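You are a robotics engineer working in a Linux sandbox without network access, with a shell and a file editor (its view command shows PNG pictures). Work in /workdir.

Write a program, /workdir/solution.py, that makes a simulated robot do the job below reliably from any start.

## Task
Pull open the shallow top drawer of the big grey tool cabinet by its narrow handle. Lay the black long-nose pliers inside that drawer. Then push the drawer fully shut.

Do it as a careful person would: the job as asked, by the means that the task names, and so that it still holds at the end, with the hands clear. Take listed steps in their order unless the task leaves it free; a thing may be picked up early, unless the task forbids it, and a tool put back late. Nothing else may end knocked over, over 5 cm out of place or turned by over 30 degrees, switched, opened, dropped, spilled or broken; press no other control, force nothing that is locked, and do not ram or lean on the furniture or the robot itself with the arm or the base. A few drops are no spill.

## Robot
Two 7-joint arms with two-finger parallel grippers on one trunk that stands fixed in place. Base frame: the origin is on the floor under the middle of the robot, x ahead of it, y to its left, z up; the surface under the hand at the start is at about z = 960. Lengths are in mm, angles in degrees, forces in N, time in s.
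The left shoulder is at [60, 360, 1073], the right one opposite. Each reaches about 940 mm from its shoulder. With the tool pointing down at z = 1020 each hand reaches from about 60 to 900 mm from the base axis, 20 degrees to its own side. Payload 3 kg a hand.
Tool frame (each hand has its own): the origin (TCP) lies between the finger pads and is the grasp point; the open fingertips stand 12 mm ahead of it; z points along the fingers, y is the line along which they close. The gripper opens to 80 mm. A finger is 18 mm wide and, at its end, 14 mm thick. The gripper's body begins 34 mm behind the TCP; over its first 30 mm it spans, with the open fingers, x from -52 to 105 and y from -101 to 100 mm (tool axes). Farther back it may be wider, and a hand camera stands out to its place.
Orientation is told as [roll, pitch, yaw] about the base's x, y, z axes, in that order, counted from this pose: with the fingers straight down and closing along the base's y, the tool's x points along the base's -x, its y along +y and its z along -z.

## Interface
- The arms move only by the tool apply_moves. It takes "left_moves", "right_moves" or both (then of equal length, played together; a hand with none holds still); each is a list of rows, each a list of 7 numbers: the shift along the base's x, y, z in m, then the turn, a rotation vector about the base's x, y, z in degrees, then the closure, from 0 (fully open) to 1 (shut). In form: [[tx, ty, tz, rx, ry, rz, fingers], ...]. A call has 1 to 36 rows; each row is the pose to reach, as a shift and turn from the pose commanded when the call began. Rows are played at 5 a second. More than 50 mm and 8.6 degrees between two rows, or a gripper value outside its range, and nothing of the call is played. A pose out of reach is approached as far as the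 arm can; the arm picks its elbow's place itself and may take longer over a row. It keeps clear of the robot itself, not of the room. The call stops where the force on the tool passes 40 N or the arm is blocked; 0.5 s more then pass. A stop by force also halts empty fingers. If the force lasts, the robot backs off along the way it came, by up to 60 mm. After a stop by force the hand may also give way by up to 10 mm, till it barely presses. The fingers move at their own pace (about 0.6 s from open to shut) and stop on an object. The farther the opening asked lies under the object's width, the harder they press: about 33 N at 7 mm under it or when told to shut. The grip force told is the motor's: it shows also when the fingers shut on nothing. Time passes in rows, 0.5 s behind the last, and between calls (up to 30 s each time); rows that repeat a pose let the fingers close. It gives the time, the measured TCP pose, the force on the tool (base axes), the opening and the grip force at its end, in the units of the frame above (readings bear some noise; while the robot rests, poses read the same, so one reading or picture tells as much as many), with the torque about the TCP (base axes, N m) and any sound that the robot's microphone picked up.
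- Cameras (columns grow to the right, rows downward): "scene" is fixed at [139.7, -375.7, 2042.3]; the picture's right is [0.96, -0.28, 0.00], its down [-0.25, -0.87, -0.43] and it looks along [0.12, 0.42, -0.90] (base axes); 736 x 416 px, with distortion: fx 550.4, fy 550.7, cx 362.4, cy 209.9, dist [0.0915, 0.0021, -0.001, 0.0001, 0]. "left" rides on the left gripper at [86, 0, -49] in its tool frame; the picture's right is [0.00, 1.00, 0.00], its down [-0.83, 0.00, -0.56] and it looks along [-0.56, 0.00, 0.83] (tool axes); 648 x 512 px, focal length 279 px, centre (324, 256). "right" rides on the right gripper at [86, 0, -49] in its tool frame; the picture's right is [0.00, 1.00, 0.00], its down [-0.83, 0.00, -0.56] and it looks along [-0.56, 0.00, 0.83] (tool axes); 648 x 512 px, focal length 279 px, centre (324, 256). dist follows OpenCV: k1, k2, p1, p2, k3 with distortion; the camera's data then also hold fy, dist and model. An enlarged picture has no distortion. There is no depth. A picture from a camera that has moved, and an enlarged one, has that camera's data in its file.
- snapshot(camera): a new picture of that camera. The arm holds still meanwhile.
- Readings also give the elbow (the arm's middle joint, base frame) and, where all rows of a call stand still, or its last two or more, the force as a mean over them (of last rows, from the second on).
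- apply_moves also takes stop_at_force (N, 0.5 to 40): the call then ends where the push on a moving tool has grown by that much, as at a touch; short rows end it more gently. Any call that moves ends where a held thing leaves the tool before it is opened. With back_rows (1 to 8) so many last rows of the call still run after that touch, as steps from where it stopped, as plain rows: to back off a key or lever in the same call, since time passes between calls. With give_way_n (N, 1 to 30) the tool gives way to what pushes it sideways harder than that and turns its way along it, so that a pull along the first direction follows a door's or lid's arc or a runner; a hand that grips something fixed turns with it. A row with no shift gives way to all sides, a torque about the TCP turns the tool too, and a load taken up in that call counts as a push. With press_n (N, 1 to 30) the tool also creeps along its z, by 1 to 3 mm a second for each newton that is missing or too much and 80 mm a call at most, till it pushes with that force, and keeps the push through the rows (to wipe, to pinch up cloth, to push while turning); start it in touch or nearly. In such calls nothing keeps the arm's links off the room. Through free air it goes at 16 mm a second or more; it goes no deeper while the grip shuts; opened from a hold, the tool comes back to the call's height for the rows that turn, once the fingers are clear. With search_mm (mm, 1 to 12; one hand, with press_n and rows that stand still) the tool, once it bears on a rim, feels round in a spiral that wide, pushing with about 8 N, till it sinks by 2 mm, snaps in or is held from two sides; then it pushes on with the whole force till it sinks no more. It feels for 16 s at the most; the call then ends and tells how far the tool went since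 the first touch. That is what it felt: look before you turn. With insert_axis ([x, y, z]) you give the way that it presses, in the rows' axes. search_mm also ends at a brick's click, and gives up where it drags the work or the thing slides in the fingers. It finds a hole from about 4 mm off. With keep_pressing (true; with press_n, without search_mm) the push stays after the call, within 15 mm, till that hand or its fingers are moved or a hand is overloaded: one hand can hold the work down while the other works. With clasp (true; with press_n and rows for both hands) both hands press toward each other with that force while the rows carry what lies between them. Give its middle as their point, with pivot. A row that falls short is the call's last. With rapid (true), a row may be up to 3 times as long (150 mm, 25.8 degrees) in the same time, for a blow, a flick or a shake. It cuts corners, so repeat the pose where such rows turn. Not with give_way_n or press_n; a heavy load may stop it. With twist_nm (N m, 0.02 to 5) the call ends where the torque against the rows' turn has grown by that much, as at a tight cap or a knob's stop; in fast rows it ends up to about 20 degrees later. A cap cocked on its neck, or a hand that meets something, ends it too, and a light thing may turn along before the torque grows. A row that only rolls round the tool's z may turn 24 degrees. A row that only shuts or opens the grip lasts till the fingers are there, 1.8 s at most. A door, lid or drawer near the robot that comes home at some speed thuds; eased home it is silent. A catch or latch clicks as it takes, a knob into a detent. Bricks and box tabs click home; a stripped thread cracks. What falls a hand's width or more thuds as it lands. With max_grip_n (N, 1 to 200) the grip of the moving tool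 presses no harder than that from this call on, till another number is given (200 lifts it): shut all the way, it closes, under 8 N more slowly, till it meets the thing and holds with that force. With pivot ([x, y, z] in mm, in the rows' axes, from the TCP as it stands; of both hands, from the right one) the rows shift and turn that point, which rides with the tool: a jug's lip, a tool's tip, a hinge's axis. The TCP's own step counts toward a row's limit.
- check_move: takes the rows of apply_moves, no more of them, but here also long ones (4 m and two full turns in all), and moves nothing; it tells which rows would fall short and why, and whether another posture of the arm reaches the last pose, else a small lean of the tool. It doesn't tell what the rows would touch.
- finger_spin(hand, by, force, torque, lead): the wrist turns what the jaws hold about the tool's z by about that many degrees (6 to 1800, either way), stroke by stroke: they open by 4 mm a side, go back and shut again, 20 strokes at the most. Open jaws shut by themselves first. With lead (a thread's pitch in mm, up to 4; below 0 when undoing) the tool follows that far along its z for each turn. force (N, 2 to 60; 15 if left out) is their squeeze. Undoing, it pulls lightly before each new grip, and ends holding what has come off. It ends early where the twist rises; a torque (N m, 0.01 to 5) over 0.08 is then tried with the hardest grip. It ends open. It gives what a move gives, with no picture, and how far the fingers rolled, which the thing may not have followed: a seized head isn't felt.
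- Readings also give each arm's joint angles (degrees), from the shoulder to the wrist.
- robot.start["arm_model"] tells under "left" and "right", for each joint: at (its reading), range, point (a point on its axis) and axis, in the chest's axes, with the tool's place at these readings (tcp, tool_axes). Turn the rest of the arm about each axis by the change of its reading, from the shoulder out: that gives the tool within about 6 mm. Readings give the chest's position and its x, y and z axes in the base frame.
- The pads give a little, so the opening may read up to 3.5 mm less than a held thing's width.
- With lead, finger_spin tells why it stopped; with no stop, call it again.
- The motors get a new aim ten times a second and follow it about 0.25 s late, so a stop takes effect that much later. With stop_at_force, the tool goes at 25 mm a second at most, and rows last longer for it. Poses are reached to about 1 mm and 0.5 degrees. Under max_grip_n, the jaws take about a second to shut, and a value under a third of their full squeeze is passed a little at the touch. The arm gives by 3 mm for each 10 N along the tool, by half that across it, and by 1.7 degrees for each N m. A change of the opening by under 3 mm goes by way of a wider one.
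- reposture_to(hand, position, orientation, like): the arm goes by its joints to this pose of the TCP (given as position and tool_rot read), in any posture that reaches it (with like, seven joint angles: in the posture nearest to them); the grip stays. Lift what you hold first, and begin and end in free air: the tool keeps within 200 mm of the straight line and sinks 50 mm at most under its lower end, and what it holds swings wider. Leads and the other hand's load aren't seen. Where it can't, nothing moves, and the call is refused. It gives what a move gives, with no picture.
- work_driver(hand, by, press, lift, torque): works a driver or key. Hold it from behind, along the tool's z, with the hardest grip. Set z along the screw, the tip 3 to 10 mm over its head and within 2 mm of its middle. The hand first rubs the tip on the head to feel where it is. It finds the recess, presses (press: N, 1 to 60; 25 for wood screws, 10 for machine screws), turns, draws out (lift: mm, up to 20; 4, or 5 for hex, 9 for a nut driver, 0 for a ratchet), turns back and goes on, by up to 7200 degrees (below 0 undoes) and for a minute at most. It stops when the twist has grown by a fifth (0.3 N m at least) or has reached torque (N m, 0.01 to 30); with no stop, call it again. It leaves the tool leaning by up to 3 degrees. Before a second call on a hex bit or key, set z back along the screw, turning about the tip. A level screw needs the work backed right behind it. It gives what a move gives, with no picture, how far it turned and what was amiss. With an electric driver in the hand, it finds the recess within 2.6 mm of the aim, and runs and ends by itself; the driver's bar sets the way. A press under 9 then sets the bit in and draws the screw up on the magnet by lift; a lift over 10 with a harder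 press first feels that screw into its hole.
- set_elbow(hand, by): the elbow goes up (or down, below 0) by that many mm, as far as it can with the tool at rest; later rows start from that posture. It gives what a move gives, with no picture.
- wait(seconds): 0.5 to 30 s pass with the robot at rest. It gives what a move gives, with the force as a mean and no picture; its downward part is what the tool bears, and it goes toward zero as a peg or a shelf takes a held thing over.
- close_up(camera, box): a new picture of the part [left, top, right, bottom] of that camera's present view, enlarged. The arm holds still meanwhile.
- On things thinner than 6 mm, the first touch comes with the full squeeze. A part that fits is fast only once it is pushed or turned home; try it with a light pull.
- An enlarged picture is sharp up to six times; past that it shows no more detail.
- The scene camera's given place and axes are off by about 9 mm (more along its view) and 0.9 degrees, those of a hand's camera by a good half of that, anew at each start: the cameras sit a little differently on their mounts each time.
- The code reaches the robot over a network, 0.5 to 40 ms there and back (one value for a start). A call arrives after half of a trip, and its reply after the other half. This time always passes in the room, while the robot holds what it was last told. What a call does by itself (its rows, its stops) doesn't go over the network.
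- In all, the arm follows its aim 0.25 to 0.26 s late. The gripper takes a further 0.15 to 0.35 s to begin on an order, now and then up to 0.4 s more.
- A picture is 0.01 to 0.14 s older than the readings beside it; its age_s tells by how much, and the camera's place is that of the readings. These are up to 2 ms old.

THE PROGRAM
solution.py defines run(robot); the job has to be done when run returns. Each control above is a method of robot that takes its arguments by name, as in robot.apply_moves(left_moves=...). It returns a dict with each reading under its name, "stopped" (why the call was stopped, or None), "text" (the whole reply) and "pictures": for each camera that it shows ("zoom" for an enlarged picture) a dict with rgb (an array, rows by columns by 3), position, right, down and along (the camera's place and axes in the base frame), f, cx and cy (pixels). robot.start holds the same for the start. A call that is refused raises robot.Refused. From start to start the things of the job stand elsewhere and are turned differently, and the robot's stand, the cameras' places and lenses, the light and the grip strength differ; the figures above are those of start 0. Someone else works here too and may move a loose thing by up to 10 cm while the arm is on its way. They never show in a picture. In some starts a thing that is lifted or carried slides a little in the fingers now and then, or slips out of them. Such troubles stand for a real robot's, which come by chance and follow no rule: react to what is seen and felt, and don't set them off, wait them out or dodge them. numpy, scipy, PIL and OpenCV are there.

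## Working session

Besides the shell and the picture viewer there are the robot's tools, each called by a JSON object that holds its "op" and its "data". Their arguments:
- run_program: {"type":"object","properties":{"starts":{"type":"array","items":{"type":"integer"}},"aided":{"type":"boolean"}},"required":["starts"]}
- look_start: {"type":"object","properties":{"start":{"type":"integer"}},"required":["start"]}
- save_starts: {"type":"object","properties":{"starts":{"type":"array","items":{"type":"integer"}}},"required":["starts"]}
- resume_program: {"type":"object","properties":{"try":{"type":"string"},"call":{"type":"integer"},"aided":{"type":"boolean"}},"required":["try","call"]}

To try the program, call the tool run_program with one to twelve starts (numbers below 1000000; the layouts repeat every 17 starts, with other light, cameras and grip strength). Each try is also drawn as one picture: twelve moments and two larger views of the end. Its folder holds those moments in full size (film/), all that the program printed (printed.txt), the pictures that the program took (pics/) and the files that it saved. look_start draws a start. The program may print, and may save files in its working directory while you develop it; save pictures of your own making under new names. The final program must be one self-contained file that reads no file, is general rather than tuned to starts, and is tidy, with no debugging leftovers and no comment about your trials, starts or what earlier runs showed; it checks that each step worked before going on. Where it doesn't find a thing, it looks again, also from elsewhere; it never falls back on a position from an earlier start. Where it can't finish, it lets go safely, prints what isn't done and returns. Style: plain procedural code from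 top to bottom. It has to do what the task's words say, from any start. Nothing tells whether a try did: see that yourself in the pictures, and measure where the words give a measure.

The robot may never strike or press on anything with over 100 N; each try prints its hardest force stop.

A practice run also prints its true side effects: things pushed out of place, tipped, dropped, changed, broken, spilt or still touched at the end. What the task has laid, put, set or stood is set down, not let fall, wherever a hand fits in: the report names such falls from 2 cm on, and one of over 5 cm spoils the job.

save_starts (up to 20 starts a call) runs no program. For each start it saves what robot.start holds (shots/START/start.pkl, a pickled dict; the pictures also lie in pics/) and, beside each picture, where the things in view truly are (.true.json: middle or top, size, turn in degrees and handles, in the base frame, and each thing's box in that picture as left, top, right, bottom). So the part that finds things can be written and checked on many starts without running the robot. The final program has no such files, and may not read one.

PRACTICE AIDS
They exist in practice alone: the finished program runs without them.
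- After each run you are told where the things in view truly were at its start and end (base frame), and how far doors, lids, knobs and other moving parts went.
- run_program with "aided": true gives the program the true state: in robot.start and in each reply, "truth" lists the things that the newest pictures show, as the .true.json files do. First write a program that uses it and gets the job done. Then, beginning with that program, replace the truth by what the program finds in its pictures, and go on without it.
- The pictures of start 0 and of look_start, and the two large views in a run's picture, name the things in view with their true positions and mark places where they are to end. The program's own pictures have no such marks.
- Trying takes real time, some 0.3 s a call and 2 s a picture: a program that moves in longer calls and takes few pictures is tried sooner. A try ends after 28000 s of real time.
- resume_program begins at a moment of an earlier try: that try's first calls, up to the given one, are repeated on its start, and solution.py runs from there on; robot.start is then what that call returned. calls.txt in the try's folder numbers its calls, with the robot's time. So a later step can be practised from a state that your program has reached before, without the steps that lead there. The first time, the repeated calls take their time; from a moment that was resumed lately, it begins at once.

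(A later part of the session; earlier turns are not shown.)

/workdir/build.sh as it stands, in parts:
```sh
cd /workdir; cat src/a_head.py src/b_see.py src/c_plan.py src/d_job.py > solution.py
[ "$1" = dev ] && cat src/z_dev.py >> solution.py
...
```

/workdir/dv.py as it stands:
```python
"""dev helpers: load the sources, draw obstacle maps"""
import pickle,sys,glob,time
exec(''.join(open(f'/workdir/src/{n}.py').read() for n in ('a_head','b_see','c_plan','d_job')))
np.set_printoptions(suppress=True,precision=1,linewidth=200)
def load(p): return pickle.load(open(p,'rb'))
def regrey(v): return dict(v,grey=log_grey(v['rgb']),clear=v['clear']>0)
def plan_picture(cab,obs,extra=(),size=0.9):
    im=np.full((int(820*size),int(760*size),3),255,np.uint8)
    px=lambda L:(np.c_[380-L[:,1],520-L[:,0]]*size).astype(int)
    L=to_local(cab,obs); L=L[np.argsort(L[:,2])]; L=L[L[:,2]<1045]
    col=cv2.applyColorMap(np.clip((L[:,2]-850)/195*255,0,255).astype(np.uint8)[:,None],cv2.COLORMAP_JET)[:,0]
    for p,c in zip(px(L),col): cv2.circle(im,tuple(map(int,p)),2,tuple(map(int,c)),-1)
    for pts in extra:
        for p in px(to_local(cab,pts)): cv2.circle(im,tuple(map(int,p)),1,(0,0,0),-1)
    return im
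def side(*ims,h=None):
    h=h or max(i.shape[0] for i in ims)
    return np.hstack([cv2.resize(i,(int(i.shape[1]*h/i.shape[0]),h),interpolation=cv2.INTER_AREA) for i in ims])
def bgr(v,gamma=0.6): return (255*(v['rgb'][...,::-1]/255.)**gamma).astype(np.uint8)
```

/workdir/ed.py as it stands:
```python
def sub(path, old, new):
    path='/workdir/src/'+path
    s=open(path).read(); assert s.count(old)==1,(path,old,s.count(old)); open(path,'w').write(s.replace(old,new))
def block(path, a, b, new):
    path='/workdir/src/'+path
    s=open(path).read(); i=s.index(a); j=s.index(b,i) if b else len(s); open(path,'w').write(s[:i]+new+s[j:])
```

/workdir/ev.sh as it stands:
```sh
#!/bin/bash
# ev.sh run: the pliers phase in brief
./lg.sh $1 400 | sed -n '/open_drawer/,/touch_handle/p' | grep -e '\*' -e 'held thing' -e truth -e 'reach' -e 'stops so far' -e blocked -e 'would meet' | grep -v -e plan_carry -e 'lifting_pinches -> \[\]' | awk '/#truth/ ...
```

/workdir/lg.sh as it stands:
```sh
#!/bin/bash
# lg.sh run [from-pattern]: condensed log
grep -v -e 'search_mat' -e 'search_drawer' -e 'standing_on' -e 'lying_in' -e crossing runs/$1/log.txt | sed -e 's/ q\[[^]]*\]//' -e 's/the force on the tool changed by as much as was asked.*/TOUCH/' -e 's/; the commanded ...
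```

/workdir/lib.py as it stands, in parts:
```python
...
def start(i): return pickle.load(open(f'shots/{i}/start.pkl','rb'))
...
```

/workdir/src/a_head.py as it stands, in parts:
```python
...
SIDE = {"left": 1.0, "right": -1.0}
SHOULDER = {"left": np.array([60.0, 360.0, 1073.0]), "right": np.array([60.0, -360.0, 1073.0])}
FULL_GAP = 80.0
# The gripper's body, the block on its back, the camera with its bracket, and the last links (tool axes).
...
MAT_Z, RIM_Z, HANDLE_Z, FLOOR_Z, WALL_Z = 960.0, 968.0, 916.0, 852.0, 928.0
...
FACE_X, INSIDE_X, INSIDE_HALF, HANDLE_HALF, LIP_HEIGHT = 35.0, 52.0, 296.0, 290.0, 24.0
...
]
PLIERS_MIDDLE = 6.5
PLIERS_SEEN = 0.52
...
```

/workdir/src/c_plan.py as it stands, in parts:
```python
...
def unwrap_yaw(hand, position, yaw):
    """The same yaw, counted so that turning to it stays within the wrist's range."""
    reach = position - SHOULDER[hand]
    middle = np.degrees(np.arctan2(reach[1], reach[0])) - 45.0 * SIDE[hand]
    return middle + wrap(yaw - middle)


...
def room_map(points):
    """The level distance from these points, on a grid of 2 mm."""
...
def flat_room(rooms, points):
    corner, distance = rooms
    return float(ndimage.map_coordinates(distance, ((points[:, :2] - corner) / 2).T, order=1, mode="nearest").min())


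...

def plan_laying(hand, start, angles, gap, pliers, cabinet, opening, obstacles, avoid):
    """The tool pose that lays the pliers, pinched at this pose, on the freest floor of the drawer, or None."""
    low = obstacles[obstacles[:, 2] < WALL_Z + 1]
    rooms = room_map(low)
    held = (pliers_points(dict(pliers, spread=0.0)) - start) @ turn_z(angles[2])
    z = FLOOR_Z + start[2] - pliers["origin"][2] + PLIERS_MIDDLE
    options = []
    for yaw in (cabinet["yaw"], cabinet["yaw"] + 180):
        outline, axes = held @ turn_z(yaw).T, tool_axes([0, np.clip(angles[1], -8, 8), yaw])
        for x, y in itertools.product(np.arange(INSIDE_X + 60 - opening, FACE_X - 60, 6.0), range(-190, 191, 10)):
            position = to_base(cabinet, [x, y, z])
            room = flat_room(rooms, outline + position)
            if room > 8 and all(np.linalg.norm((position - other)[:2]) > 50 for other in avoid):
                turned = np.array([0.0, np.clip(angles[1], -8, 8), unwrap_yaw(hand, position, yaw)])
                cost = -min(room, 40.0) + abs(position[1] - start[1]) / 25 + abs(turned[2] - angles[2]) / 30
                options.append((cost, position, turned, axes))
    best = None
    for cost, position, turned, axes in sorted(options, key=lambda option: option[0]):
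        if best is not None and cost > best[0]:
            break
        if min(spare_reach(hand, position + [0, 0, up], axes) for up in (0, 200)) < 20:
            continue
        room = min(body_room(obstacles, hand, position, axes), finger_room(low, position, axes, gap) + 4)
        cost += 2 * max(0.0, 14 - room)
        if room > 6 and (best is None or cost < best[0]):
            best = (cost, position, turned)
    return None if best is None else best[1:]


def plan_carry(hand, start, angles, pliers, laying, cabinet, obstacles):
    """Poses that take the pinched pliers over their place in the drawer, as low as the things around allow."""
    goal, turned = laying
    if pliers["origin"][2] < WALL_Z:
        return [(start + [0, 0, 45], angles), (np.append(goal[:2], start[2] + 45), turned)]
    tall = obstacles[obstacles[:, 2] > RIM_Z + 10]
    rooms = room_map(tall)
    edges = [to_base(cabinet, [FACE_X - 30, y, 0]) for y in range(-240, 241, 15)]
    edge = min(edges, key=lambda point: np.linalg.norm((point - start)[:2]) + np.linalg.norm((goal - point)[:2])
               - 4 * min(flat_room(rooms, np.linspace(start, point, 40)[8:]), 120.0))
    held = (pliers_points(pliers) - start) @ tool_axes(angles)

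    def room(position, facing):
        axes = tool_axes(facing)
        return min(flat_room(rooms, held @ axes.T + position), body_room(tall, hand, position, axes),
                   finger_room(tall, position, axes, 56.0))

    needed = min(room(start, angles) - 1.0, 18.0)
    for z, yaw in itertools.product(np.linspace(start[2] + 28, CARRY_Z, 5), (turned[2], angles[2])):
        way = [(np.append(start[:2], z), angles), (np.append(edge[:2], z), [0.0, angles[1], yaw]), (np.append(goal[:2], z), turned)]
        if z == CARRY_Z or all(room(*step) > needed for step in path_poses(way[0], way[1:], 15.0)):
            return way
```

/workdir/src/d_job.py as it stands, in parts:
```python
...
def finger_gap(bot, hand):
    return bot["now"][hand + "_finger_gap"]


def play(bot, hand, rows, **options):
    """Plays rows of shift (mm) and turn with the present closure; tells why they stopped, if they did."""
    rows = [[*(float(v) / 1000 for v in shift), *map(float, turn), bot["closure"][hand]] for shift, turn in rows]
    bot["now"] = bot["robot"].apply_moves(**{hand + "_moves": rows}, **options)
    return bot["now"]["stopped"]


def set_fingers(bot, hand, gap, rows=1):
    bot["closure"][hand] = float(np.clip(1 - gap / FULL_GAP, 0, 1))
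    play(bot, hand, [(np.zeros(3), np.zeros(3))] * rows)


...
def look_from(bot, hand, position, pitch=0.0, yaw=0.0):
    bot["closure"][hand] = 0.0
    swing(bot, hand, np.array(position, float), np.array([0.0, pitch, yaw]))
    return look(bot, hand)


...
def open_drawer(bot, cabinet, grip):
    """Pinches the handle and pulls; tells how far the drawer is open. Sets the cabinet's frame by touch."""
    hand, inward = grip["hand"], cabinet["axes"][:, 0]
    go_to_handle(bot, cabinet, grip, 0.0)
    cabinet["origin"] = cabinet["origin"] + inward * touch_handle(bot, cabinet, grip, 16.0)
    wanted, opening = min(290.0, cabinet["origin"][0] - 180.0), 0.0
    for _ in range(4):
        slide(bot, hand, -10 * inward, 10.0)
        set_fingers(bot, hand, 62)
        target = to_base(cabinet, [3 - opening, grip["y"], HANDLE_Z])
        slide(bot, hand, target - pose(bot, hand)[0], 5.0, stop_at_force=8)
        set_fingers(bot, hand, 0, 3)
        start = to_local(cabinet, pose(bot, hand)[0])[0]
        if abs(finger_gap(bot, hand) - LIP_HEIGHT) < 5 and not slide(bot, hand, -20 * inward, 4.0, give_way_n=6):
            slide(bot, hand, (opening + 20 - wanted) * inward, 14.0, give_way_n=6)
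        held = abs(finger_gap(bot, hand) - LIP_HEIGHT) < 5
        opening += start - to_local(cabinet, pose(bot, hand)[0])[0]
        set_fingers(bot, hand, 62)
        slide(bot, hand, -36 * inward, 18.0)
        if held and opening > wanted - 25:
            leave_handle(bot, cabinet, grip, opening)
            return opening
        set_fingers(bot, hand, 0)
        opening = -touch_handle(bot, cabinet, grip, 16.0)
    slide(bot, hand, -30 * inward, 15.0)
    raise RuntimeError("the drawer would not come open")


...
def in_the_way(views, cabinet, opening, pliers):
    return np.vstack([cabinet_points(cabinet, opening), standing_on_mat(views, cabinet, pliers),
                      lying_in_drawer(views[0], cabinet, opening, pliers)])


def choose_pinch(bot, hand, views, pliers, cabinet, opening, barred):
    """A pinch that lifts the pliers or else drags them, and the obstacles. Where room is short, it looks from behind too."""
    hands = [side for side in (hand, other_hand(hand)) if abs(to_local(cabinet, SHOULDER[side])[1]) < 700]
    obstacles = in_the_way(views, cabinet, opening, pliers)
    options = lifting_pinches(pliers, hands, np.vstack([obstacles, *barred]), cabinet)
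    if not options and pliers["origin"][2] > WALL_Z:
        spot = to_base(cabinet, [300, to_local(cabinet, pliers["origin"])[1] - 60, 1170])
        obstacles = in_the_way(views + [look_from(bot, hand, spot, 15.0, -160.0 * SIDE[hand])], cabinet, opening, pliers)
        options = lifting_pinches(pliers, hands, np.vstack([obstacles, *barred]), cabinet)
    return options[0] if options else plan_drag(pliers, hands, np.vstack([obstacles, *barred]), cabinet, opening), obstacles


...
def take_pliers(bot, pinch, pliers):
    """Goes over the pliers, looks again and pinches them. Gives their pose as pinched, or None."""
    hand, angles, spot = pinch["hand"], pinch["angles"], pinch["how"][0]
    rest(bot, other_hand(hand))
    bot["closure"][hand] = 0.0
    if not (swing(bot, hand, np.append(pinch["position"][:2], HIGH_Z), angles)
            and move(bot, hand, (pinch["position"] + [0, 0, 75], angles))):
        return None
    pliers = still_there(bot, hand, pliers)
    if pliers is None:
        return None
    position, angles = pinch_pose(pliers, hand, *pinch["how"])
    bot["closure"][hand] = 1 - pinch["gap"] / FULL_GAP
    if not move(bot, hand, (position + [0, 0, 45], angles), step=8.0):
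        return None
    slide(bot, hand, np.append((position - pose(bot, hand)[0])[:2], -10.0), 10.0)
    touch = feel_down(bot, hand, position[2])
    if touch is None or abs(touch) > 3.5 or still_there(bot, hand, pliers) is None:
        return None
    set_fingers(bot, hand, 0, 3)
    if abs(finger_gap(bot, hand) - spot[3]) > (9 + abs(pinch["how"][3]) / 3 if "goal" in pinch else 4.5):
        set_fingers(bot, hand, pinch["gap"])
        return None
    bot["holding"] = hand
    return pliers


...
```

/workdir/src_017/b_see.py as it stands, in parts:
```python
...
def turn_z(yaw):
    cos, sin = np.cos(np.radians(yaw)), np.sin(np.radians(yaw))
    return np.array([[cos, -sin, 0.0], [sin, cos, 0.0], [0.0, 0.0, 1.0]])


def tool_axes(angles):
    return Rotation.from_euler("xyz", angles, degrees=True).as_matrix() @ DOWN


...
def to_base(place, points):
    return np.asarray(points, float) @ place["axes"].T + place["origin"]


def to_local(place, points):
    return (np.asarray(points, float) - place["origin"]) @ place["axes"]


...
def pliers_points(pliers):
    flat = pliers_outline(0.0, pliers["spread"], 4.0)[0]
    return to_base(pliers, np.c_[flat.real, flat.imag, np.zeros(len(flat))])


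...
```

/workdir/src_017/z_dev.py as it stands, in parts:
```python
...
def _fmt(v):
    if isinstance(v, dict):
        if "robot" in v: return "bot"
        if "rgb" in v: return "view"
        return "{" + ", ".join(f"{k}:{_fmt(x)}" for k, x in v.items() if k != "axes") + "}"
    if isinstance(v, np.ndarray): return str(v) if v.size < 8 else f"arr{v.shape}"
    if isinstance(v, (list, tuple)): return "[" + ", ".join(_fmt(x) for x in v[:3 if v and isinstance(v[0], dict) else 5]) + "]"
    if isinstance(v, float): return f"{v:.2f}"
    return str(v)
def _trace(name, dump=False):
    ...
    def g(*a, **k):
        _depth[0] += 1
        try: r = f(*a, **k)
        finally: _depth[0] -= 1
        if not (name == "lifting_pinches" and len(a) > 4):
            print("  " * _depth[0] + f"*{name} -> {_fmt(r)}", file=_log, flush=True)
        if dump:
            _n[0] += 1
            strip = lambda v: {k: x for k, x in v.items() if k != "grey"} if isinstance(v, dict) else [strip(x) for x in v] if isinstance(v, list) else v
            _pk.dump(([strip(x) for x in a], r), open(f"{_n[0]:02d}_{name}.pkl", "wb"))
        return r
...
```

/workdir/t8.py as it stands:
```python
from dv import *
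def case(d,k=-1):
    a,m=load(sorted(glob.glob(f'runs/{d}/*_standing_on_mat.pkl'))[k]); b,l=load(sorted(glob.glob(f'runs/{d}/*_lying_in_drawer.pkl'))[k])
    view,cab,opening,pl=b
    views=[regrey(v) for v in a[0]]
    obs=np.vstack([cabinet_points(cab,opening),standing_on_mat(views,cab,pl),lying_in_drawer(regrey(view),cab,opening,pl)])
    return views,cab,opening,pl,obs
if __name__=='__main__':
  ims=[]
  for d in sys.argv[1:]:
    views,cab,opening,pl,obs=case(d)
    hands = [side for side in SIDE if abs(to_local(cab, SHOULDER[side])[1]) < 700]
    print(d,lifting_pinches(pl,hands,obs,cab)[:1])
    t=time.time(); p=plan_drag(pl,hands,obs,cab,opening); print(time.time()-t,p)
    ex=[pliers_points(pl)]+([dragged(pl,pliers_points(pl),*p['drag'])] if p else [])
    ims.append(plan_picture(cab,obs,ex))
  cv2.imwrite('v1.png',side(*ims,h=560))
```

```bash
cd /workdir && python - <<'E'
from ed import *
block('c_plan.py','def plan_laying(','    best = None\n    for cost, position','''def plan_laying(hand, start, angles, gap, pliers, cabinet, opening, obstacles, avoid):
    """The tool pose that lays the pliers, pinched at this pose, on the freest floor of the drawer, or None."""
    low = obstacles[obstacles[:, 2] < WALL_Z + 1]
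    rooms = room_map(low)
    held = (pliers_points(pliers) - start) @ turn_z(angles[2])
    z = FLOOR_Z + start[2] - pliers["origin"][2] + PLIERS_MIDDLE
    options = []
    for heading in (0, 180):
        yaw = cabinet["yaw"] + heading + angles[2] - pliers["yaw"]
        outline, axes = held @ turn_z(yaw).T, tool_axes([0, 0, yaw])
        for x, y in itertools.product(np.arange(INSIDE_X + 60 - opening, FACE_X - 60, 6.0), range(-210, 211, 10)):
            position = to_base(cabinet, [x, y, z])
            room = flat_room(rooms, outline + position)
            if room > 8 and all(np.linalg.norm((position - other)[:2]) > 50 for other in avoid):
                turned = np.array([0.0, 0.0, unwrap_yaw(hand, position, yaw)])
                cost = -min(room, 40.0) + abs(position[1] - start[1]) / 25 + abs(turned[2] - angles[2]) / 30
                options.append((cost, position, turned, axes))
''')
sub('c_plan.py','[0.0, angles[1], yaw])','[0.0, 0.0, yaw])')
sub('d_job.py','''def set_fingers(bot, hand, gap, rows=1):
    bot["closure"][hand] = float(np.clip(1 - gap / FULL_GAP, 0, 1))
    play(bot, hand, [(np.zeros(3), np.zeros(3))] * rows)''','''def set_fingers(bot, hand, gap, rows=1, force=FULL_GRIP):
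    bot["closure"][hand] = float(np.clip(1 - gap / FULL_GAP, 0, 1))
    play(bot, hand, [(np.zeros(3), np.zeros(3))] * rows, max_grip_n=force)''')
sub('a_head.py','FULL_GAP = 80.0','FULL_GAP, FULL_GRIP, GENTLE_GRIP = 80.0, 200.0, 5.0')
sub('d_job.py','''    set_fingers(bot, hand, 0, 3)
    if abs(finger_gap(bot, hand) - spot''','''    set_fingers(bot, hand, 0, 3, GENTLE_GRIP if spot[0] > NOSE_X else FULL_GRIP)
    if abs(finger_gap(bot, hand) - spot''')
sub('a_head.py','PLIERS_MIDDLE = 6.5','PLIERS_MIDDLE, NOSE_X = 6.5, 20.0')
sub('d_job.py','''    bot["holding"] = hand
    return pliers''','''    bot["holding"] = hand
    return pliers if spot[1] else dict(pliers, spread=0.0)''')
sub('d_job.py','''        spot = to_base(cabinet, [300, to_local(cabinet, pliers["origin"])[1] - 60, 1170])
        obstacles = in_the_way(views + [look_from(bot, hand, spot, 15.0, -160.0 * SIDE[hand])], cabinet, opening, pliers)
''','''        y = to_local(cabinet, pliers["origin"])[1]
        beside = look_from(bot, hand, to_base(cabinet, [270, y - 190 * np.sign(y), 1230]), 8.0)
        behind = look_from(bot, hand, to_base(cabinet, [300, y - 60 * np.sign(y), 1170]), 15.0, -160.0 * SIDE[hand])
        obstacles = in_the_way(views + [beside, behind], cabinet, opening, pliers)
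''')
sub('d_job.py','it looks from behind too.','it takes more looks.')
E
sed -i 's/if not (name == "lifting_pinches" and len(a) > 4):/if not (name == "lifting_pinches" and len(a) > 4):/' src/z_dev.py
python - <<'E'
s=open('/workdir/src/z_dev.py').read()
s=s.replace('for k, x in v.items() if k != "axes")','for k, x in v.items() if k not in ("axes", "held"))')
open('/workdir/src/z_dev.py','w').write(s)
E
./build.sh dev
```

```text
built
```

{"op": "run_program", "data": {"starts": [4,5,109,110,111,112,113,114,115,116,117,118], "aided": true}}

```text
start 4: the program ran to its end; ended at 275 s after 154 calls; force stops 0; side effects: none; picture: runs/021_start4/film.png
truly, at the start (base frame, mm): top tool cabinet drawer middle [751.0, -80.0, 872.0], slid to 0.0 (shut 0.0, open 375.0); long-nose pliers middle [950.0, 165.0, 966.0], turned -169.0 degrees; hand brush middle [710.0, -173.0, 999.0], turned -90.0 degrees; dustpan middle [910.0, -223.0, 992.0], turned -90.0 degrees; second tool cabinet drawer middle [751.0, -80.0, 779.0], slid to 0.0 (shut 0.0, open 375.0)
truly, at the end (base frame, mm): top tool cabinet drawer middle [751.0, -80.0, 872.0], slid to -0.0 (shut 0.0, open 375.0); long-nose pliers middle [779.0, 8.0, 858.0], turned -179.0 degrees; hand brush middle [710.0, -173.0, 999.0], turned -90.0 degrees
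truly, parts that move: top tool cabinet drawer slides from 0 (shut) to 375 (open) mm: 0 at the start, 0 to 287.5 on the way, -0 at the end; second tool cabinet drawer slides from 0 (shut) to 375 (open) mm: 0 at the start, 0 to 0 on the way, 0 at the end; third tool cabinet drawer slides from 0 (shut) to 375 (open) mm: 0 at the start, 0 to 0 on the way, 0 at the end; fourth tool cabinet drawer slides from 0 (shut) to 375 (open) mm: 0 at the start, 0 to 0 on the way, 0 at the end; pliers handle turns from 0 (shut) to 30 (open) degrees: -0 at the start, -0 to 6.7 on the way, 0.7 at the end; top right small parts cabinet drawer slides from 0 (shut) to 117 (open) mm: 0 at the start, 0 to 0 on the way, 0 at the end; middle right small parts cabinet drawer slides from 0 (shut) to 117 (open) mm: 0 at the start, 0 to 0 on the way, 0 at the end; bottom right small parts cabinet drawer slides from 0 (shut) to 117 (open) mm: 0 at the start, 0 to 0 on the way, 0 at the end
The pliers slipped out of the fingers; looking for them.
Done: the pliers lie in the top drawer and it is shut.

start 5: the program ran to its end; ended at 129 s after 69 calls; force stops 0; side effects: none; picture: runs/021_start5/film.png
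truly, at the start (base frame, mm): top tool cabinet drawer middle [701.0, -180.0, 872.0], slid to 0.0 (shut 0.0, open 375.0); long-nose pliers middle [706.0, 113.0, 966.0], turned 174.0 degrees; pliers handle middle [713.0, 90.0, 966.0], turned to -0.0 degrees (shut 0.0, open 30.0); hand brush middle [660.0, -88.0, 999.0], turned -90.0 degrees; dustpan middle [860.0, -138.0, 992.0], turned -90.0 degrees; second tool cabinet drawer middle [701.0, -180.0, 779.0], slid to 0.0 (shut 0.0, open 375.0)
truly, at the end (base frame, mm): top tool cabinet drawer middle [414.0, -180.0, 872.0], slid to 287.4 (shut 0.0, open 375.0); long-nose pliers middle [742.0, 11.0, 966.0], turned 145.0 degrees; top tool cabinet drawer inside top [504.0, -180.0, 852.0], turned -90.0 degrees
truly, parts that move: top tool cabinet drawer slides from 0 (shut) to 375 (open) mm: 0 at the start, 0 to 287.4 on the way, 287.4 at the end; pliers handle turns from 0 (shut) to 30 (open) degrees: -0 at the start, -0 to 0.7 on the way, -0 at the end; second tool cabinet drawer slides from 0 (shut) to 375 (open) mm: 0 at the start, 0 to 0 on the way, 0 at the end; third tool cabinet drawer slides from 0 (shut) to 375 (open) mm: 0 at the start, 0 to 0 on the way, 0 at the end; fourth tool cabinet drawer slides from 0 (shut) to 375 (open) mm: 0 at the start, 0 to 0 on the way, 0 at the end; light switch rocker turns from -7 (shut) to 7 (open) degrees: 7 at the start, 7 to 7 on the way, 7 at the end; top right small parts cabinet drawer slides from 0 (shut) to 117 (open) mm: 0 at the start, 0 to 0 on the way, 0 at the end; middle right small parts cabinet drawer slides from 0 (shut) to 117 (open) mm: 0 at the start, 0 to 0 on the way, 0 at the end
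Stopped because the hand has no room to take the pliers. Not done: lay the pliers in it, shut the drawer.

start 109: the program ran to its end; ended at 794 s after 393 calls; force stops 0; side effects: none; picture: runs/021_start109/film.png
truly, at the start (base frame, mm): top tool cabinet drawer middle [701.0, -180.0, 872.0], slid to 0.0 (shut 0.0, open 375.0); long-nose pliers middle [804.0, 106.0, 966.0], turned 14.0 degrees; hand brush middle [660.0, -80.0, 999.0], turned -90.0 degrees; pliers handle middle [789.0, 125.0, 966.0], turned to -0.0 degrees (shut 0.0, open 30.0); dustpan middle [860.0, -130.0, 992.0], turned -90.0 degrees
truly, at the end (base frame, mm): top tool cabinet drawer middle [413.0, -180.0, 872.0], slid to 287.9 (shut 0.0, open 375.0); long-nose pliers middle [804.0, 104.0, 966.0], turned 15.0 degrees; top tool cabinet drawer inside top [503.0, -180.0, 852.0], turned -90.0 degrees
truly, parts that move: top tool cabinet drawer slides from 0 (shut) to 375 (open) mm: 0 at the start, 0 to 287.9 on the way, 287.9 at the end; pliers handle turns from 0 (shut) to 30 (open) degrees: -0 at the start, -0 to 0.7 on the way, 0.7 at the end; second tool cabinet drawer slides from 0 (shut) to 375 (open) mm: 0 at the start, 0 to 0 on the way, 0 at the end; third tool cabinet drawer slides from 0 (shut) to 375 (open) mm: 0 at the start, 0 to 0 on the way, 0 at the end; fourth tool cabinet drawer slides from 0 (shut) to 375 (open) mm: 0 at the start, 0 to 0 on the way, 0 at the end; light switch rocker turns from -7 (shut) to 7 (open) degrees: 7 at the start, 7 to 7 on the way, 7 at the end; top right small parts cabinet drawer slides from 0 (shut) to 117 (open) mm: 0 at the start, 0 to 0 on the way, 0 at the end; middle right small parts cabinet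 drawer slides from 0 (shut) to 117 (open) mm: 0 at the start, 0 to 0 on the way, 0 at the end
Stopped because the pliers could not be brought into the drawer. Not done: lay the pliers in it, shut the drawer.

start 110: the program ran to its end; ended at 112 s after 53 calls; force stops 0; side effects: none; picture: runs/021_start110/film.png
truly, at the start (base frame, mm): top tool cabinet drawer middle [601.0, -130.0, 872.0], slid to 0.0 (shut 0.0, open 375.0); long-nose pliers middle [703.0, 104.0, 966.0], turned 147.0 degrees; hand brush middle [560.0, -164.0, 999.0], turned -90.0 degrees; dustpan middle [760.0, -214.0, 992.0], turned -90.0 degrees; pliers handle middle [698.0, 80.0, 966.0], turned to -0.0 degrees (shut 0.0, open 30.0); second tool cabinet drawer middle [601.0, -130.0, 779.0], slid to 0.0 (shut 0.0, open 375.0)
truly, at the end (base frame, mm): top tool cabinet drawer middle [601.0, -130.0, 872.0], slid to -0.0 (shut 0.0, open 375.0); long-nose pliers middle [617.0, -35.0, 858.0], turned 180.0 degrees; hand brush middle [560.0, -164.0, 999.0], turned -90.0 degrees
truly, parts that move: top tool cabinet drawer slides from 0 (shut) to 375 (open) mm: 0 at the start, 0 to 253.2 on the way, -0 at the end; pliers handle turns from 0 (shut) to 30 (open) degrees: -0 at the start, -0 to -0 on the way, -0 at the end; second tool cabinet drawer slides from 0 (shut) to 375 (open) mm: 0 at the start, 0 to 0 on the way, 0 at the end; third tool cabinet drawer slides from 0 (shut) to 375 (open) mm: 0 at the start, 0 to 0 on the way, 0 at the end; fourth tool cabinet drawer slides from 0 (shut) to 375 (open) mm: 0 at the start, 0 to 0 on the way, 0 at the end; light switch rocker turns from -7 (shut) to 7 (open) degrees: 7 at the start, 7 to 7 on the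 way, 7 at the end; top right small parts cabinet drawer slides from 0 (shut) to 117 (open) mm: 0 at the start, 0 to 0 on the way, 0 at the end; middle right small parts cabinet drawer slides from 0 (shut) to 117 (open) mm: 0 at the start, 0 to 0 on the way, 0 at the end
Done: the pliers lie in the top drawer and it is shut.

start 111: the program ran to its end; ended at 114 s after 53 calls; force stops 0; side effects: none; picture: runs/021_start111/film.png
truly, at the start (base frame, mm): top tool cabinet drawer middle [751.0, -130.0, 872.0], slid to 0.0 (shut 0.0, open 375.0); long-nose pliers middle [788.0, 111.0, 966.0], turned -147.0 degrees; hand brush middle [710.0, -140.0, 999.0], turned -90.0 degrees; pliers handle middle [807.0, 98.0, 966.0], turned to -0.0 degrees (shut 0.0, open 30.0); dustpan middle [910.0, -190.0, 992.0], turned -90.0 degrees; parts scale tare button middle [624.0, 395.0, 759.0], slid to -0.0 (shut 0.0, open 2.0)
truly, at the end (base frame, mm): top tool cabinet drawer middle [751.0, -130.0, 872.0], slid to -0.0 (shut 0.0, open 375.0); long-nose pliers middle [782.0, -44.0, 858.0], turned -178.0 degrees; hand brush middle [710.0, -140.0, 999.0], turned -90.0 degrees
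truly, parts that move: top tool cabinet drawer slides from 0 (shut) to 375 (open) mm: 0 at the start, 0 to 288.9 on the way, -0 at the end; pliers handle turns from 0 (shut) to 30 (open) degrees: -0 at the start, -0 to 0.4 on the way, 0 at the end; parts scale tare button slides from 0 (shut) to 2 (open) mm: -0 at the start, -0 to -0 on the way, -0 at the end; second tool cabinet drawer slides from 0 (shut) to 375 (open) mm: 0 at the start, 0 to 0 on the way, 0 at the end; third tool cabinet drawer slides from 0 (shut) to 375 (open) mm: 0 at the start, 0 to 0 on the way, 0 at the end; fourth tool cabinet drawer slides from 0 (shut) to 375 (open) mm: 0 at the start, 0 to 0 on the way, 0 at the end; top right small parts cabinet drawer slides from 0 (shut) to 117 (open) mm: 0 at the start, 0 to 0 on the way, 0 at the end; middle right small parts cabinet drawer slides from 0 (shut) to 117 (open) mm: 0 at the start, 0 to 0 on the way, 0 at the end
Done: the pliers lie in the top drawer and it is shut.

start 112: the program ran to its end; ended at 147 s after 64 calls; force stops 0; side effects: none; picture: runs/021_start112/film.png
truly, at the start (base frame, mm): top tool cabinet drawer middle [701.0, -180.0, 872.0], slid to 0.0 (shut 0.0, open 375.0); long-nose pliers middle [771.0, 74.0, 966.0], turned 35.0 degrees; hand brush middle [660.0, -227.0, 999.0], turned -90.0 degrees; pliers handle middle [751.0, 87.0, 966.0], turned to -0.0 degrees (shut 0.0, open 30.0); dustpan middle [860.0, -277.0, 992.0], turned -90.0 degrees
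truly, at the end (base frame, mm): top tool cabinet drawer middle [701.0, -180.0, 872.0], slid to -0.0 (shut 0.0, open 375.0); long-nose pliers middle [733.0, -77.0, 858.0], turned 180.0 degrees; hand brush middle [660.0, -227.0, 999.0], turned -90.0 degrees
truly, parts that move: top tool cabinet drawer slides from 0 (shut) to 375 (open) mm: 0 at the start, 0 to 288.9 on the way, -0 at the end; pliers handle turns from 0 (shut) to 30 (open) degrees: -0 at the start, -0 to -0 on the way, -0 at the end; second tool cabinet drawer slides from 0 (shut) to 375 (open) mm: 0 at the start, 0 to 0 on the way, 0 at the end; third tool cabinet drawer slides from 0 (shut) to 375 (open) mm: 0 at the start, 0 to 0 on the way, 0 at the end; fourth tool cabinet drawer slides from 0 (shut) to 375 (open) mm: 0 at the start, 0 to 0 on the way, 0 at the end; top right small parts cabinet drawer slides from 0 (shut) to 117 (open) mm: 0 at the start, 0 to 0 on the way, 0 at the end; middle right small parts cabinet drawer slides from 0 (shut) to 117 (open) mm: 0 at the start, 0 to 0 on the way, 0 at the end; parts scale tare button slides from 0 (shut) to 2 (open) mm: -0 at the start, -0 to -0 on the way, -0 at the end
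Done: the pliers lie in the top drawer and it is shut.

start 113: the program ran to its end; ended at 121 s after 54 calls; force stops 0; side effects: none; picture: runs/021_start113/film.png
truly, at the start (base frame, mm): top tool cabinet drawer middle [701.0, -130.0, 872.0], slid to 0.0 (shut 0.0, open 375.0); long-nose pliers middle [681.0, 59.0, 966.0], turned 74.0 degrees; hand brush middle [660.0, -212.0, 999.0], turned -90.0 degrees; pliers handle middle [658.0, 56.0, 966.0], turned to -0.0 degrees (shut 0.0, open 30.0); dustpan middle [860.0, -262.0, 992.0], turned -90.0 degrees
truly, at the end (base frame, mm): top tool cabinet drawer middle [701.0, -130.0, 872.0], slid to -0.0 (shut 0.0, open 375.0); long-nose pliers middle [733.0, -40.0, 858.0], turned 180.0 degrees; hand brush middle [660.0, -212.0, 999.0], turned -90.0 degrees
truly, parts that move: top tool cabinet drawer slides from 0 (shut) to 375 (open) mm: 0 at the start, 0 to 287.8 on the way, -0 at the end; pliers handle turns from 0 (shut) to 30 (open) degrees: -0 at the start, -0 to -0 on the way, -0 at the end; second tool cabinet drawer slides from 0 (shut) to 375 (open) mm: 0 at the start, 0 to 0 on the way, 0 at the end; third tool cabinet drawer slides from 0 (shut) to 375 (open) mm: 0 at the start, 0 to 0 on the way, 0 at the end; fourth tool cabinet drawer slides from 0 (shut) to 375 (open) mm: 0 at the start, 0 to 0 on the way, 0 at the end; top right small parts cabinet drawer slides from 0 (shut) to 117 (open) mm: 0 at the start, 0 to 0 on the way, 0 at the end
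Done: the pliers lie in the top drawer and it is shut.

start 114: the program ran to its end; ended at 126 s after 55 calls; force stops 0; side effects: none; picture: runs/021_start114/film.png
truly, at the start (base frame, mm): top tool cabinet drawer middle [701.0, -130.0, 872.0], slid to 0.0 (shut 0.0, open 375.0); long-nose pliers middle [821.0, 121.0, 966.0], turned -4.0 degrees; hand brush middle [660.0, -129.0, 999.0], turned -90.0 degrees; pliers handle middle [813.0, 144.0, 966.0], turned to -0.0 degrees (shut 0.0, open 30.0); dustpan middle [860.0, -179.0, 992.0], turned -90.0 degrees
truly, at the end (base frame, mm): top tool cabinet drawer middle [701.0, -130.0, 872.0], slid to -0.0 (shut 0.0, open 375.0); long-nose pliers middle [722.0, -32.0, 858.0], turned 178.0 degrees; hand brush middle [660.0, -129.0, 999.0], turned -90.0 degrees
truly, parts that move: top tool cabinet drawer slides from 0 (shut) to 375 (open) mm: 0 at the start, 0 to 290.1 on the way, -0 at the end; pliers handle turns from 0 (shut) to 30 (open) degrees: -0 at the start, -0 to 0.7 on the way, -0 at the end; second tool cabinet drawer slides from 0 (shut) to 375 (open) mm: 0 at the start, 0 to 0 on the way, 0 at the end; third tool cabinet drawer slides from 0 (shut) to 375 (open) mm: 0 at the start, 0 to 0 on the way, 0 at the end; fourth tool cabinet drawer slides from 0 (shut) to 375 (open) mm: 0 at the start, 0 to 0 on the way, 0 at the end; top right small parts cabinet drawer slides from 0 (shut) to 117 (open) mm: 0 at the start, 0 to 0 on the way, 0 at the end; middle right small parts cabinet drawer slides from 0 (shut) to 117 (open) mm: 0 at the start, 0 to 0 on the way, 0 at the end
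Done: the pliers lie in the top drawer and it is shut.

start 115: the program ran to its end; ended at 125 s after 55 calls; force stops 0; side effects: none; picture: runs/021_start115/film.png
truly, at the start (base frame, mm): top tool cabinet drawer middle [701.0, -130.0, 872.0], slid to 0.0 (shut 0.0, open 375.0); long-nose pliers middle [767.0, 110.0, 966.0], turned 63.0 degrees; hand brush middle [660.0, -202.0, 999.0], turned -90.0 degrees; pliers handle middle [743.0, 112.0, 966.0], turned to -0.0 degrees (shut 0.0, open 30.0)
truly, at the end (base frame, mm): top tool cabinet drawer middle [701.0, -130.0, 872.0], slid to -0.0 (shut 0.0, open 375.0); long-nose pliers middle [732.0, -30.0, 858.0], turned 180.0 degrees; hand brush middle [660.0, -202.0, 999.0], turned -90.0 degrees
truly, parts that move: top tool cabinet drawer slides from 0 (shut) to 375 (open) mm: 0 at the start, 0 to 287.1 on the way, -0 at the end; pliers handle turns from 0 (shut) to 30 (open) degrees: -0 at the start, -0 to -0 on the way, -0 at the end; second tool cabinet drawer slides from 0 (shut) to 375 (open) mm: 0 at the start, 0 to 0 on the way, 0 at the end; third tool cabinet drawer slides from 0 (shut) to 375 (open) mm: 0 at the start, 0 to 0 on the way, 0 at the end; fourth tool cabinet drawer slides from 0 (shut) to 375 (open) mm: 0 at the start, 0 to 0 on the way, 0 at the end; top right small parts cabinet drawer slides from 0 (shut) to 117 (open) mm: 0 at the start, 0 to 0 on the way, 0 at the end; middle right small parts cabinet drawer slides from 0 (shut) to 117 (open) mm: 0 at the start, 0 to 0 on the way, 0 at the end; bottom right small parts cabinet drawer slides from 0 (shut) to 117 (open) mm: 0 at the start, 0 to 0 on the way, 0 at the end
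Done: the pliers lie in the top drawer and it is shut.

start 116: the program ran to its end; ended at 116 s after 53 calls; force stops 0; side effects: none; picture: runs/021_start116/film.png
truly, at the start (base frame, mm): top tool cabinet drawer middle [751.0, -180.0, 872.0], slid to 0.0 (shut 0.0, open 375.0); long-nose pliers middle [716.0, 75.0, 966.0], turned -178.0 degrees; hand brush middle [710.0, -190.0, 999.0], turned -90.0 degrees; pliers handle middle [725.0, 53.0, 966.0], turned to -0.0 degrees (shut 0.0, open 30.0); dustpan middle [910.0, -240.0, 992.0], turned -90.0 degrees
truly, at the end (base frame, mm): top tool cabinet drawer middle [751.0, -180.0, 872.0], slid to -0.0 (shut 0.0, open 375.0); long-nose pliers middle [788.0, -80.0, 858.0], turned -179.0 degrees; hand brush middle [710.0, -190.0, 999.0], turned -90.0 degrees
truly, parts that move: top tool cabinet drawer slides from 0 (shut) to 375 (open) mm: 0 at the start, 0 to 289.1 on the way, -0 at the end; pliers handle turns from 0 (shut) to 30 (open) degrees: -0 at the start, -0 to 0.8 on the way, 0.8 at the end; second tool cabinet drawer slides from 0 (shut) to 375 (open) mm: 0 at the start, 0 to 0 on the way, 0 at the end; third tool cabinet drawer slides from 0 (shut) to 375 (open) mm: 0 at the start, 0 to 0 on the way, 0 at the end; fourth tool cabinet drawer slides from 0 (shut) to 375 (open) mm: 0 at the start, 0 to 0 on the way, 0 at the end; top right small parts cabinet drawer slides from 0 (shut) to 117 (open) mm: 0 at the start, 0 to 0 on the way, 0 at the end; parts scale tare button slides from 0 (shut) to 2 (open) mm: -0 at the start, -0 to -0 on the way, -0 at the end; middle right small parts cabinet drawer slides from 0 (shut) to 117 (open) mm: 0 at the start, 0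 to 0 on the way, 0 at the end
Done: the pliers lie in the top drawer and it is shut.

start 117: the program ran to its end; ended at 241 s after 138 calls; force stops 0; side effects: none; picture: runs/021_start117/film.png
truly, at the start (base frame, mm): top tool cabinet drawer middle [651.0, -130.0, 872.0], slid to 0.0 (shut 0.0, open 375.0); long-nose pliers middle [689.0, 154.0, 966.0], turned -4.0 degrees; pliers handle middle [681.0, 177.0, 966.0], turned to -0.0 degrees (shut 0.0, open 30.0); hand brush middle [610.0, -63.0, 999.0], turned -90.0 degrees; dustpan middle [810.0, -113.0, 992.0], turned -90.0 degrees
truly, at the end (base frame, mm): top tool cabinet drawer middle [651.0, -130.0, 872.0], slid to -0.0 (shut 0.0, open 375.0); long-nose pliers middle [691.0, -49.0, 858.0], turned 4.0 degrees; hand brush middle [610.0, -63.0, 999.0], turned -90.0 degrees
truly, parts that move: top tool cabinet drawer slides from 0 (shut) to 375 (open) mm: 0 at the start, 0 to 288 on the way, -0 at the end; pliers handle turns from 0 (shut) to 30 (open) degrees: -0 at the start, -0 to 10.3 on the way, 8.6 at the end; second tool cabinet drawer slides from 0 (shut) to 375 (open) mm: 0 at the start, 0 to 0 on the way, 0 at the end; third tool cabinet drawer slides from 0 (shut) to 375 (open) mm: 0 at the start, 0 to 0 on the way, 0 at the end; fourth tool cabinet drawer slides from 0 (shut) to 375 (open) mm: 0 at the start, 0 to 0 on the way, 0 at the end; top right small parts cabinet drawer slides from 0 (shut) to 117 (open) mm: 0 at the start, 0 to 0 on the way, 0 at the end; middle right small parts cabinet drawer slides from 0 (shut) to 117 (open) mm: 0 at the start, 0 to 0 on the way, 0 at the end; top left small parts cabinet drawer slides from 0 (shut)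 to 117 (open) mm: 0 at the start, 0 to 0 on the way, 0 at the end
Done: the pliers lie in the top drawer and it is shut.

start 118: the program ran to its end; ended at 138 s after 69 calls; force stops 0; side effects: none; picture: runs/021_start118/film.png
truly, at the start (base frame, mm): top tool cabinet drawer middle [751.0, -130.0, 872.0], slid to 0.0 (shut 0.0, open 375.0); long-nose pliers middle [732.0, 104.0, 966.0], turned 22.0 degrees; pliers handle middle [716.0, 121.0, 966.0], turned to -0.0 degrees (shut 0.0, open 30.0); hand brush middle [710.0, -139.0, 999.0], turned -90.0 degrees
truly, at the end (base frame, mm): top tool cabinet drawer middle [751.0, -130.0, 872.0], slid to -0.0 (shut 0.0, open 375.0); long-nose pliers middle [809.0, -63.0, 858.0], turned 10.0 degrees; hand brush middle [710.0, -139.0, 999.0], turned -90.0 degrees
truly, parts that move: top tool cabinet drawer slides from 0 (shut) to 375 (open) mm: 0 at the start, 0 to 286.6 on the way, -0 at the end; pliers handle turns from 0 (shut) to 30 (open) degrees: -0 at the start, -0 to 16.1 on the way, 15.3 at the end; second tool cabinet drawer slides from 0 (shut) to 375 (open) mm: 0 at the start, 0 to 0 on the way, 0 at the end; third tool cabinet drawer slides from 0 (shut) to 375 (open) mm: 0 at the start, 0 to 0 on the way, 0 at the end; fourth tool cabinet drawer slides from 0 (shut) to 375 (open) mm: 0 at the start, 0 to 0 on the way, 0 at the end; light switch rocker turns from -7 (shut) to 7 (open) degrees: 7 at the start, 7 to 7 on the way, 7 at the end; top right small parts cabinet drawer slides from 0 (shut) to 117 (open) mm: 0 at the start, 0 to 0 on the way, 0 at the end; parts scale tare button slides from 0 (shut) to 2 (open) mm: -0 at the start, -0 to -0 on the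 way, -0 at the end
Done: the pliers lie in the top drawer and it is shut.
```

```bash
cd /workdir
./ev.sh 021_start5 210; echo -----; ./ev.sh 021_start109 210 | head -40; echo ----; ./ev.sh 021_start117 200 | grep -v search_near; echo ---;  ./ev.sh 021_start118 200
```

```text
*open_drawer -> 287.40
 #truth [706.0, 113.0, 966.0] yaw 174.0 tilt 0 pivot [668.0, 108.0, 960.0] open -0.0
*find_pliers -> [{[668.1 108.1 966.5], yaw:173.98, spread:0.00, score:0.82}, left
*plan_drag -> {cost:1.53, hand:left, how:[[-110, -20.60, -6, 14, 0.60], 180, -10, 0], gap:24, angles:[ 0. -10. -12.], goal:{[668.1 93.1 966.5], yaw:173.98, spread:0.00, score:0.82}}
 *search_near -> {[667.6 107.8 966.5], yaw:173.74, spread:0.00, score:0.72}
 *feel_down -> 0.22
 *search_near -> {[670. 110.5 966.5], yaw:171.17, spread:2.35, score:0.54}
*take_pliers -> {[667.6 107.8 966.5], yaw:173.74, spread:0.00, score:0.72}
 #truth [707.0, 97.0, 966.0] yaw 175.0 tilt 0 pivot [668.0, 92.0, 960.0] open 0.6
*find_pliers -> [{[668.5 89.3 966.5], yaw:174.55, spread:1.00, score:0.83}, left
*lifting_pinches -> [{cost:1.34, hand:left, how:[[-56, -20.20, 9, 14, 0.30], 180, 0, 0], gap:24, angles:[0. 0. 4.]}
 #truth [717.0, 69.0, 966.0] yaw 167.0 tilt 0 pivot [679.0, 69.0, 960.0] open -0.0
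 *search_near -> {[672.2 86. 966.5], yaw:172.73, spread:0.00, score:0.82}
 *feel_down -> 0.30
 #truth [742.0, 11.0, 966.0] yaw 145.0 tilt 0 pivot [706.0, 25.0, 960.0] open -0.0
 *search_near -> {[699.8 63.2 966.5], yaw:164.98, spread:21.86, score:0.26}
*take_pliers -> None
*find_pliers -> [{[706.7 22.7 966.5], yaw:145.60, spread:0.95, score:0.79}, left
*plan_drag -> None
-----
*open_drawer -> 288.00
 #truth [804.0, 106.0, 966.0] yaw 14.0 tilt 0 pivot [838.0, 124.0, 960.0] open -0.0
*find_pliers -> [{[842.3 121.5 966.5], yaw:13.76, spread:0.00, score:0.84}, left
*plan_drag -> {cost:4.48, hand:right, how:[[-58, -20.50, 8, 14, 0.30], 180, 26, 0], gap:24, angles:[ 0. 26. 201.8], goal:{[827.3 106.5 966.5], yaw:13.76, spread:0.00, score:0.84}}
 *search_near -> {[839.1 123.2 966.5], yaw:14.25, spread:0.74, score:0.86}
 *feel_down -> 0.27
 *search_near -> {[839.7 123.4 966.5], yaw:6.80, spread:16.38, score:0.67}
*take_pliers -> None
*find_pliers -> [{[842.6 124.8 966.5], yaw:14.17, spread:1.34, score:0.77}, right
*plan_drag -> {cost:1.14, hand:left, how:[[-88, -22.30, -2, 14, 0.30], 180, 0, 0], gap:34, angles:[ 0. 0. -167.2], goal:{[827.6 94.8 966.5], yaw:14.17, spread:1.34, score:0.77}}
 *search_near -> {[837.9 124.1 966.5], yaw:14.43, spread:0.70, score:0.82}
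 *feel_down -> 0.40
 *search_near -> {[838.9 123.7 966.5], yaw:6.50, spread:15.99, score:0.69}
*take_pliers -> None
*find_pliers -> [{[842.8 120.8 966.5], yaw:13.38, spread:0.59, score:0.85}, left
*plan_drag -> None
*find_pliers -> [{[842.6 121.2 966.5], yaw:13.39, spread:0.73, score:0.84}, left
*plan_drag -> {cost:4.48, hand:right, how:[[-58, -20.50, 8, 14, 0.30], 180, 26, 0], gap:24, angles:[ 0. 26. 201.8], goal:{[812.6 121.2 966.5], yaw:13.39, spread:0.73, score:0.84}}
 *search_near -> {[839.3 123.1 966.5], yaw:14.30, spread:0.63, score:0.85}
 *feel_down -> 0.27
 *search_near -> {[840. 123.4 966.5], yaw:6.91, spread:15.97, score:0.67}
*take_pliers -> None
*find_pliers -> [{[842.1 124.4 966.5], yaw:14.41, spread:0.00, score:0.75}, right
*plan_drag -> {cost:1.16, hand:left, how:[[-88, -22.30, -2, 14, 0.30], 180, 0, 0], gap:28, angles:[ 0. 0. -167.6], goal:{[827.1 109.4 966.5], yaw:14.41, spread:0.00, score:0.75}}
 *search_near -> {[838.4 123.9 966.5], yaw:14.03, spread:0.53, score:0.82}
 *feel_down -> 0.70
 *search_near -> {[839.4 124.1 966.5], yaw:6.57, spread:16.17, score:0.67}
*take_pliers -> None
*find_pliers -> [{[842.7 121. 966.5], yaw:13.53, spread:0.53, score:0.84}, left
*plan_drag -> None
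*find_pliers -> [{[842.1 121.4 966.5], yaw:13.71, spread:0.31, score:0.84}, left
*plan_drag -> {cost:4.47, hand:right, how:[[-58, -20.50, 8, 14, 0.30], 180, 26, 0], gap:24, angles:[ 0. 26. 201.9], goal:{[812.1 121.4 966.5], yaw:13.71, spread:0.31, score:0.84}}
 *search_near -> {[839.8 122.6 966.5], yaw:14.04, spread:0.50, score:0.86}
 *feel_down -> 0.57
 *search_near -> {[840.3 123.8 966.5], yaw:7.01, spread:16.26, score:0.67}
*take_pliers -> None
*find_pliers -> [{[842.1 124.9 966.5], yaw:14.33, spread:1.19, score:0.79}, right
*plan_drag -> {cost:1.12, hand:left, how:[[-88, -22.30, -2, 14, 0.30], 180, 0, 0], gap:34, angles:[ 0. 0. -167.1], goal:{[827.1 94.9 966.5], yaw:14.33, spread:1.19, score:0.79}}
 *search_near -> {[838.3 124.3 966.5], yaw:14.46, spread:0.49, score:0.82}
 *feel_down -> 0.40
----
*open_drawer -> 288.30
 #truth [689.0, 154.0, 966.0] yaw -4.0 tilt 0 pivot [727.0, 160.0, 960.0] open -0.0
*find_pliers -> [{[727.2 161.5 966.5], yaw:-4.20, spread:0.58, score:0.83}, left
*lifting_pinches -> [{cost:1.35, hand:left, how:[[-56, -20.20, 9, 14, 0.30], 0, 0, 0], gap:24, angles:[0. 0. 5.1]}
 *feel_down -> 12.10
*take_pliers -> None
 #truth [750.0, 120.0, 966.0] yaw 32.0 tilt 0 pivot [778.0, 148.0, 960.0] open 9.9
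*find_pliers -> [{[778.4 149.3 966.5], yaw:25.77, spread:9.91, score:0.83}, left
*lifting_pinches -> [{cost:1.84, hand:left, how:[[-56, 20.20, -9, 14, 0.30], 0, 0, 0], gap:34, angles:[ 0. 0. 11.8]}
 *feel_down -> 0.30
*take_pliers -> {[780.8 148.2 966.5], yaw:25.76, spread:10.00, score:0.85}
 *plan_laying -> [[380.9 -19.9 864.3], [ 0. 0. -13.8]]
 *feel_down -> 0.10
*lay_in_drawer -> True
 #truth [397.0, -55.0, 858.0] yaw 7.0 tilt 0 pivot [434.0, -41.0, 853.0] open 10.1
 #truth [397.0, -55.0, 858.0] yaw 7.0 tilt 0 pivot None open None
 #truth [397.0, -55.0, 858.0] yaw 7.0 tilt 0 pivot [434.0, -41.0, 853.0] open 10.1
 #truth [397.0, -55.0, 858.0] yaw 7.0 tilt 0 pivot None open None
*find_pliers -> [{[436.9 -39.1 858.5], yaw:5.92, spread:7.90, score:0.56}, left
*lifting_pinches -> [{cost:2.64, hand:left, how:[[-56, -20.20, 9, 14, 0.30], 0, 0, 0], gap:24, angles:[ 0. 0. 18.9]}
 #truth [397.0, -55.0, 858.0] yaw 7.0 tilt 0 pivot [434.0, -41.0, 853.0] open 10.1
 *feel_down -> 0.30
*take_pliers -> {[436. -39.5 858.5], yaw:1.64, spread:11.05, score:0.74}
 *plan_laying -> [[387.1 -59.9 864.4], [ 0. 0. 15.1]]
 *feel_down -> -0.00
*lay_in_drawer -> True
 #truth [402.0, -48.0, 858.0] yaw 5.0 tilt 0 pivot [439.0, -36.0, 853.0] open 9.8
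 #truth [402.0, -48.0, 858.0] yaw 5.0 tilt 0 pivot None open None
 #truth [402.0, -48.0, 858.0] yaw 5.0 tilt 0 pivot [439.0, -36.0, 853.0] open 9.8
 #truth [402.0, -48.0, 858.0] yaw 5.0 tilt 0 pivot None open None
*find_pliers -> [{[442.6 -33.7 858.5], yaw:1.09, spread:14.61, score:0.65}, left
*lifting_pinches -> [{cost:2.02, hand:left, how:[[-56, -20.20, 9, 14, 0.30], 0, 0, 0], gap:28, angles:[ 0. 0. 17.4]}
 #truth [402.0, -48.0, 858.0] yaw 5.0 tilt 0 pivot [439.0, -36.0, 853.0] open 9.8
 *feel_down -> 0.40
*take_pliers -> {[441.8 -34.6 858.5], yaw:-0.25, spread:10.14, score:0.75}
 *plan_laying -> [[387.1 -59.9 864.4], [ 0. 0. 14.2]]
 *feel_down -> 0.30
*lay_in_drawer -> True
 #truth [402.0, -49.0, 858.0] yaw 4.0 tilt 0 pivot [439.0, -38.0, 853.0] open 8.6
*touch_handle -> -288.00
---
*open_drawer -> 286.69
 #truth [732.0, 104.0, 966.0] yaw 22.0 tilt 0 pivot [764.0, 126.0, 960.0] open -0.0
*find_pliers -> [{[766.5 125.1 966.5], yaw:21.57, spread:0.06, score:0.84}, left
*lifting_pinches -> [{cost:0.47, hand:left, how:[[-41, 0, 0, 51, 0.00], 0, 0, 0], gap:71, angles:[ 0. 0. 21.6]}
 #truth [741.0, 101.0, 966.0] yaw 26.0 tilt 0 pivot [771.0, 125.0, 960.0] open 2.6
 *search_near -> {[769.2 127.1 966.5], yaw:22.97, spread:0.86, score:0.82}
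 *feel_down -> 0.60
 #truth [788.0, 86.0, 966.0] yaw 53.0 tilt 0 pivot [804.0, 121.0, 960.0] open 15.9
 *search_near -> {[799.1 118.8 966.5], yaw:40.80, spread:7.25, score:0.52}
*take_pliers -> None
*find_pliers -> [{[806.9 120. 966.5], yaw:44.60, spread:16.31, score:0.83}, left
*lifting_pinches -> [{cost:0.37, hand:left, how:[[-56, 20.20, -9, 14, 0.30], 0, 0, 0], gap:34, angles:[ 0. 0. 27.4]}
 *search_near -> {[806.9 122.5 966.5], yaw:44.60, spread:16.40, score:0.85}
 *feel_down -> 0.40
 *search_near -> {[808.8 122.2 966.5], yaw:43.38, spread:16.82, score:0.74}
*take_pliers -> {[806.9 122.5 966.5], yaw:44.60, spread:16.40, score:0.85}
 *plan_laying -> [[506.2 -23.9 864.5], [ 0. 0. -16.9]]
 *feel_down -> 1.00
*lay_in_drawer -> True
 #truth [521.0, -63.0, 858.0] yaw 10.0 tilt 0 pivot [557.0, -48.0, 853.0] open 15.3
*touch_handle -> -286.71
```

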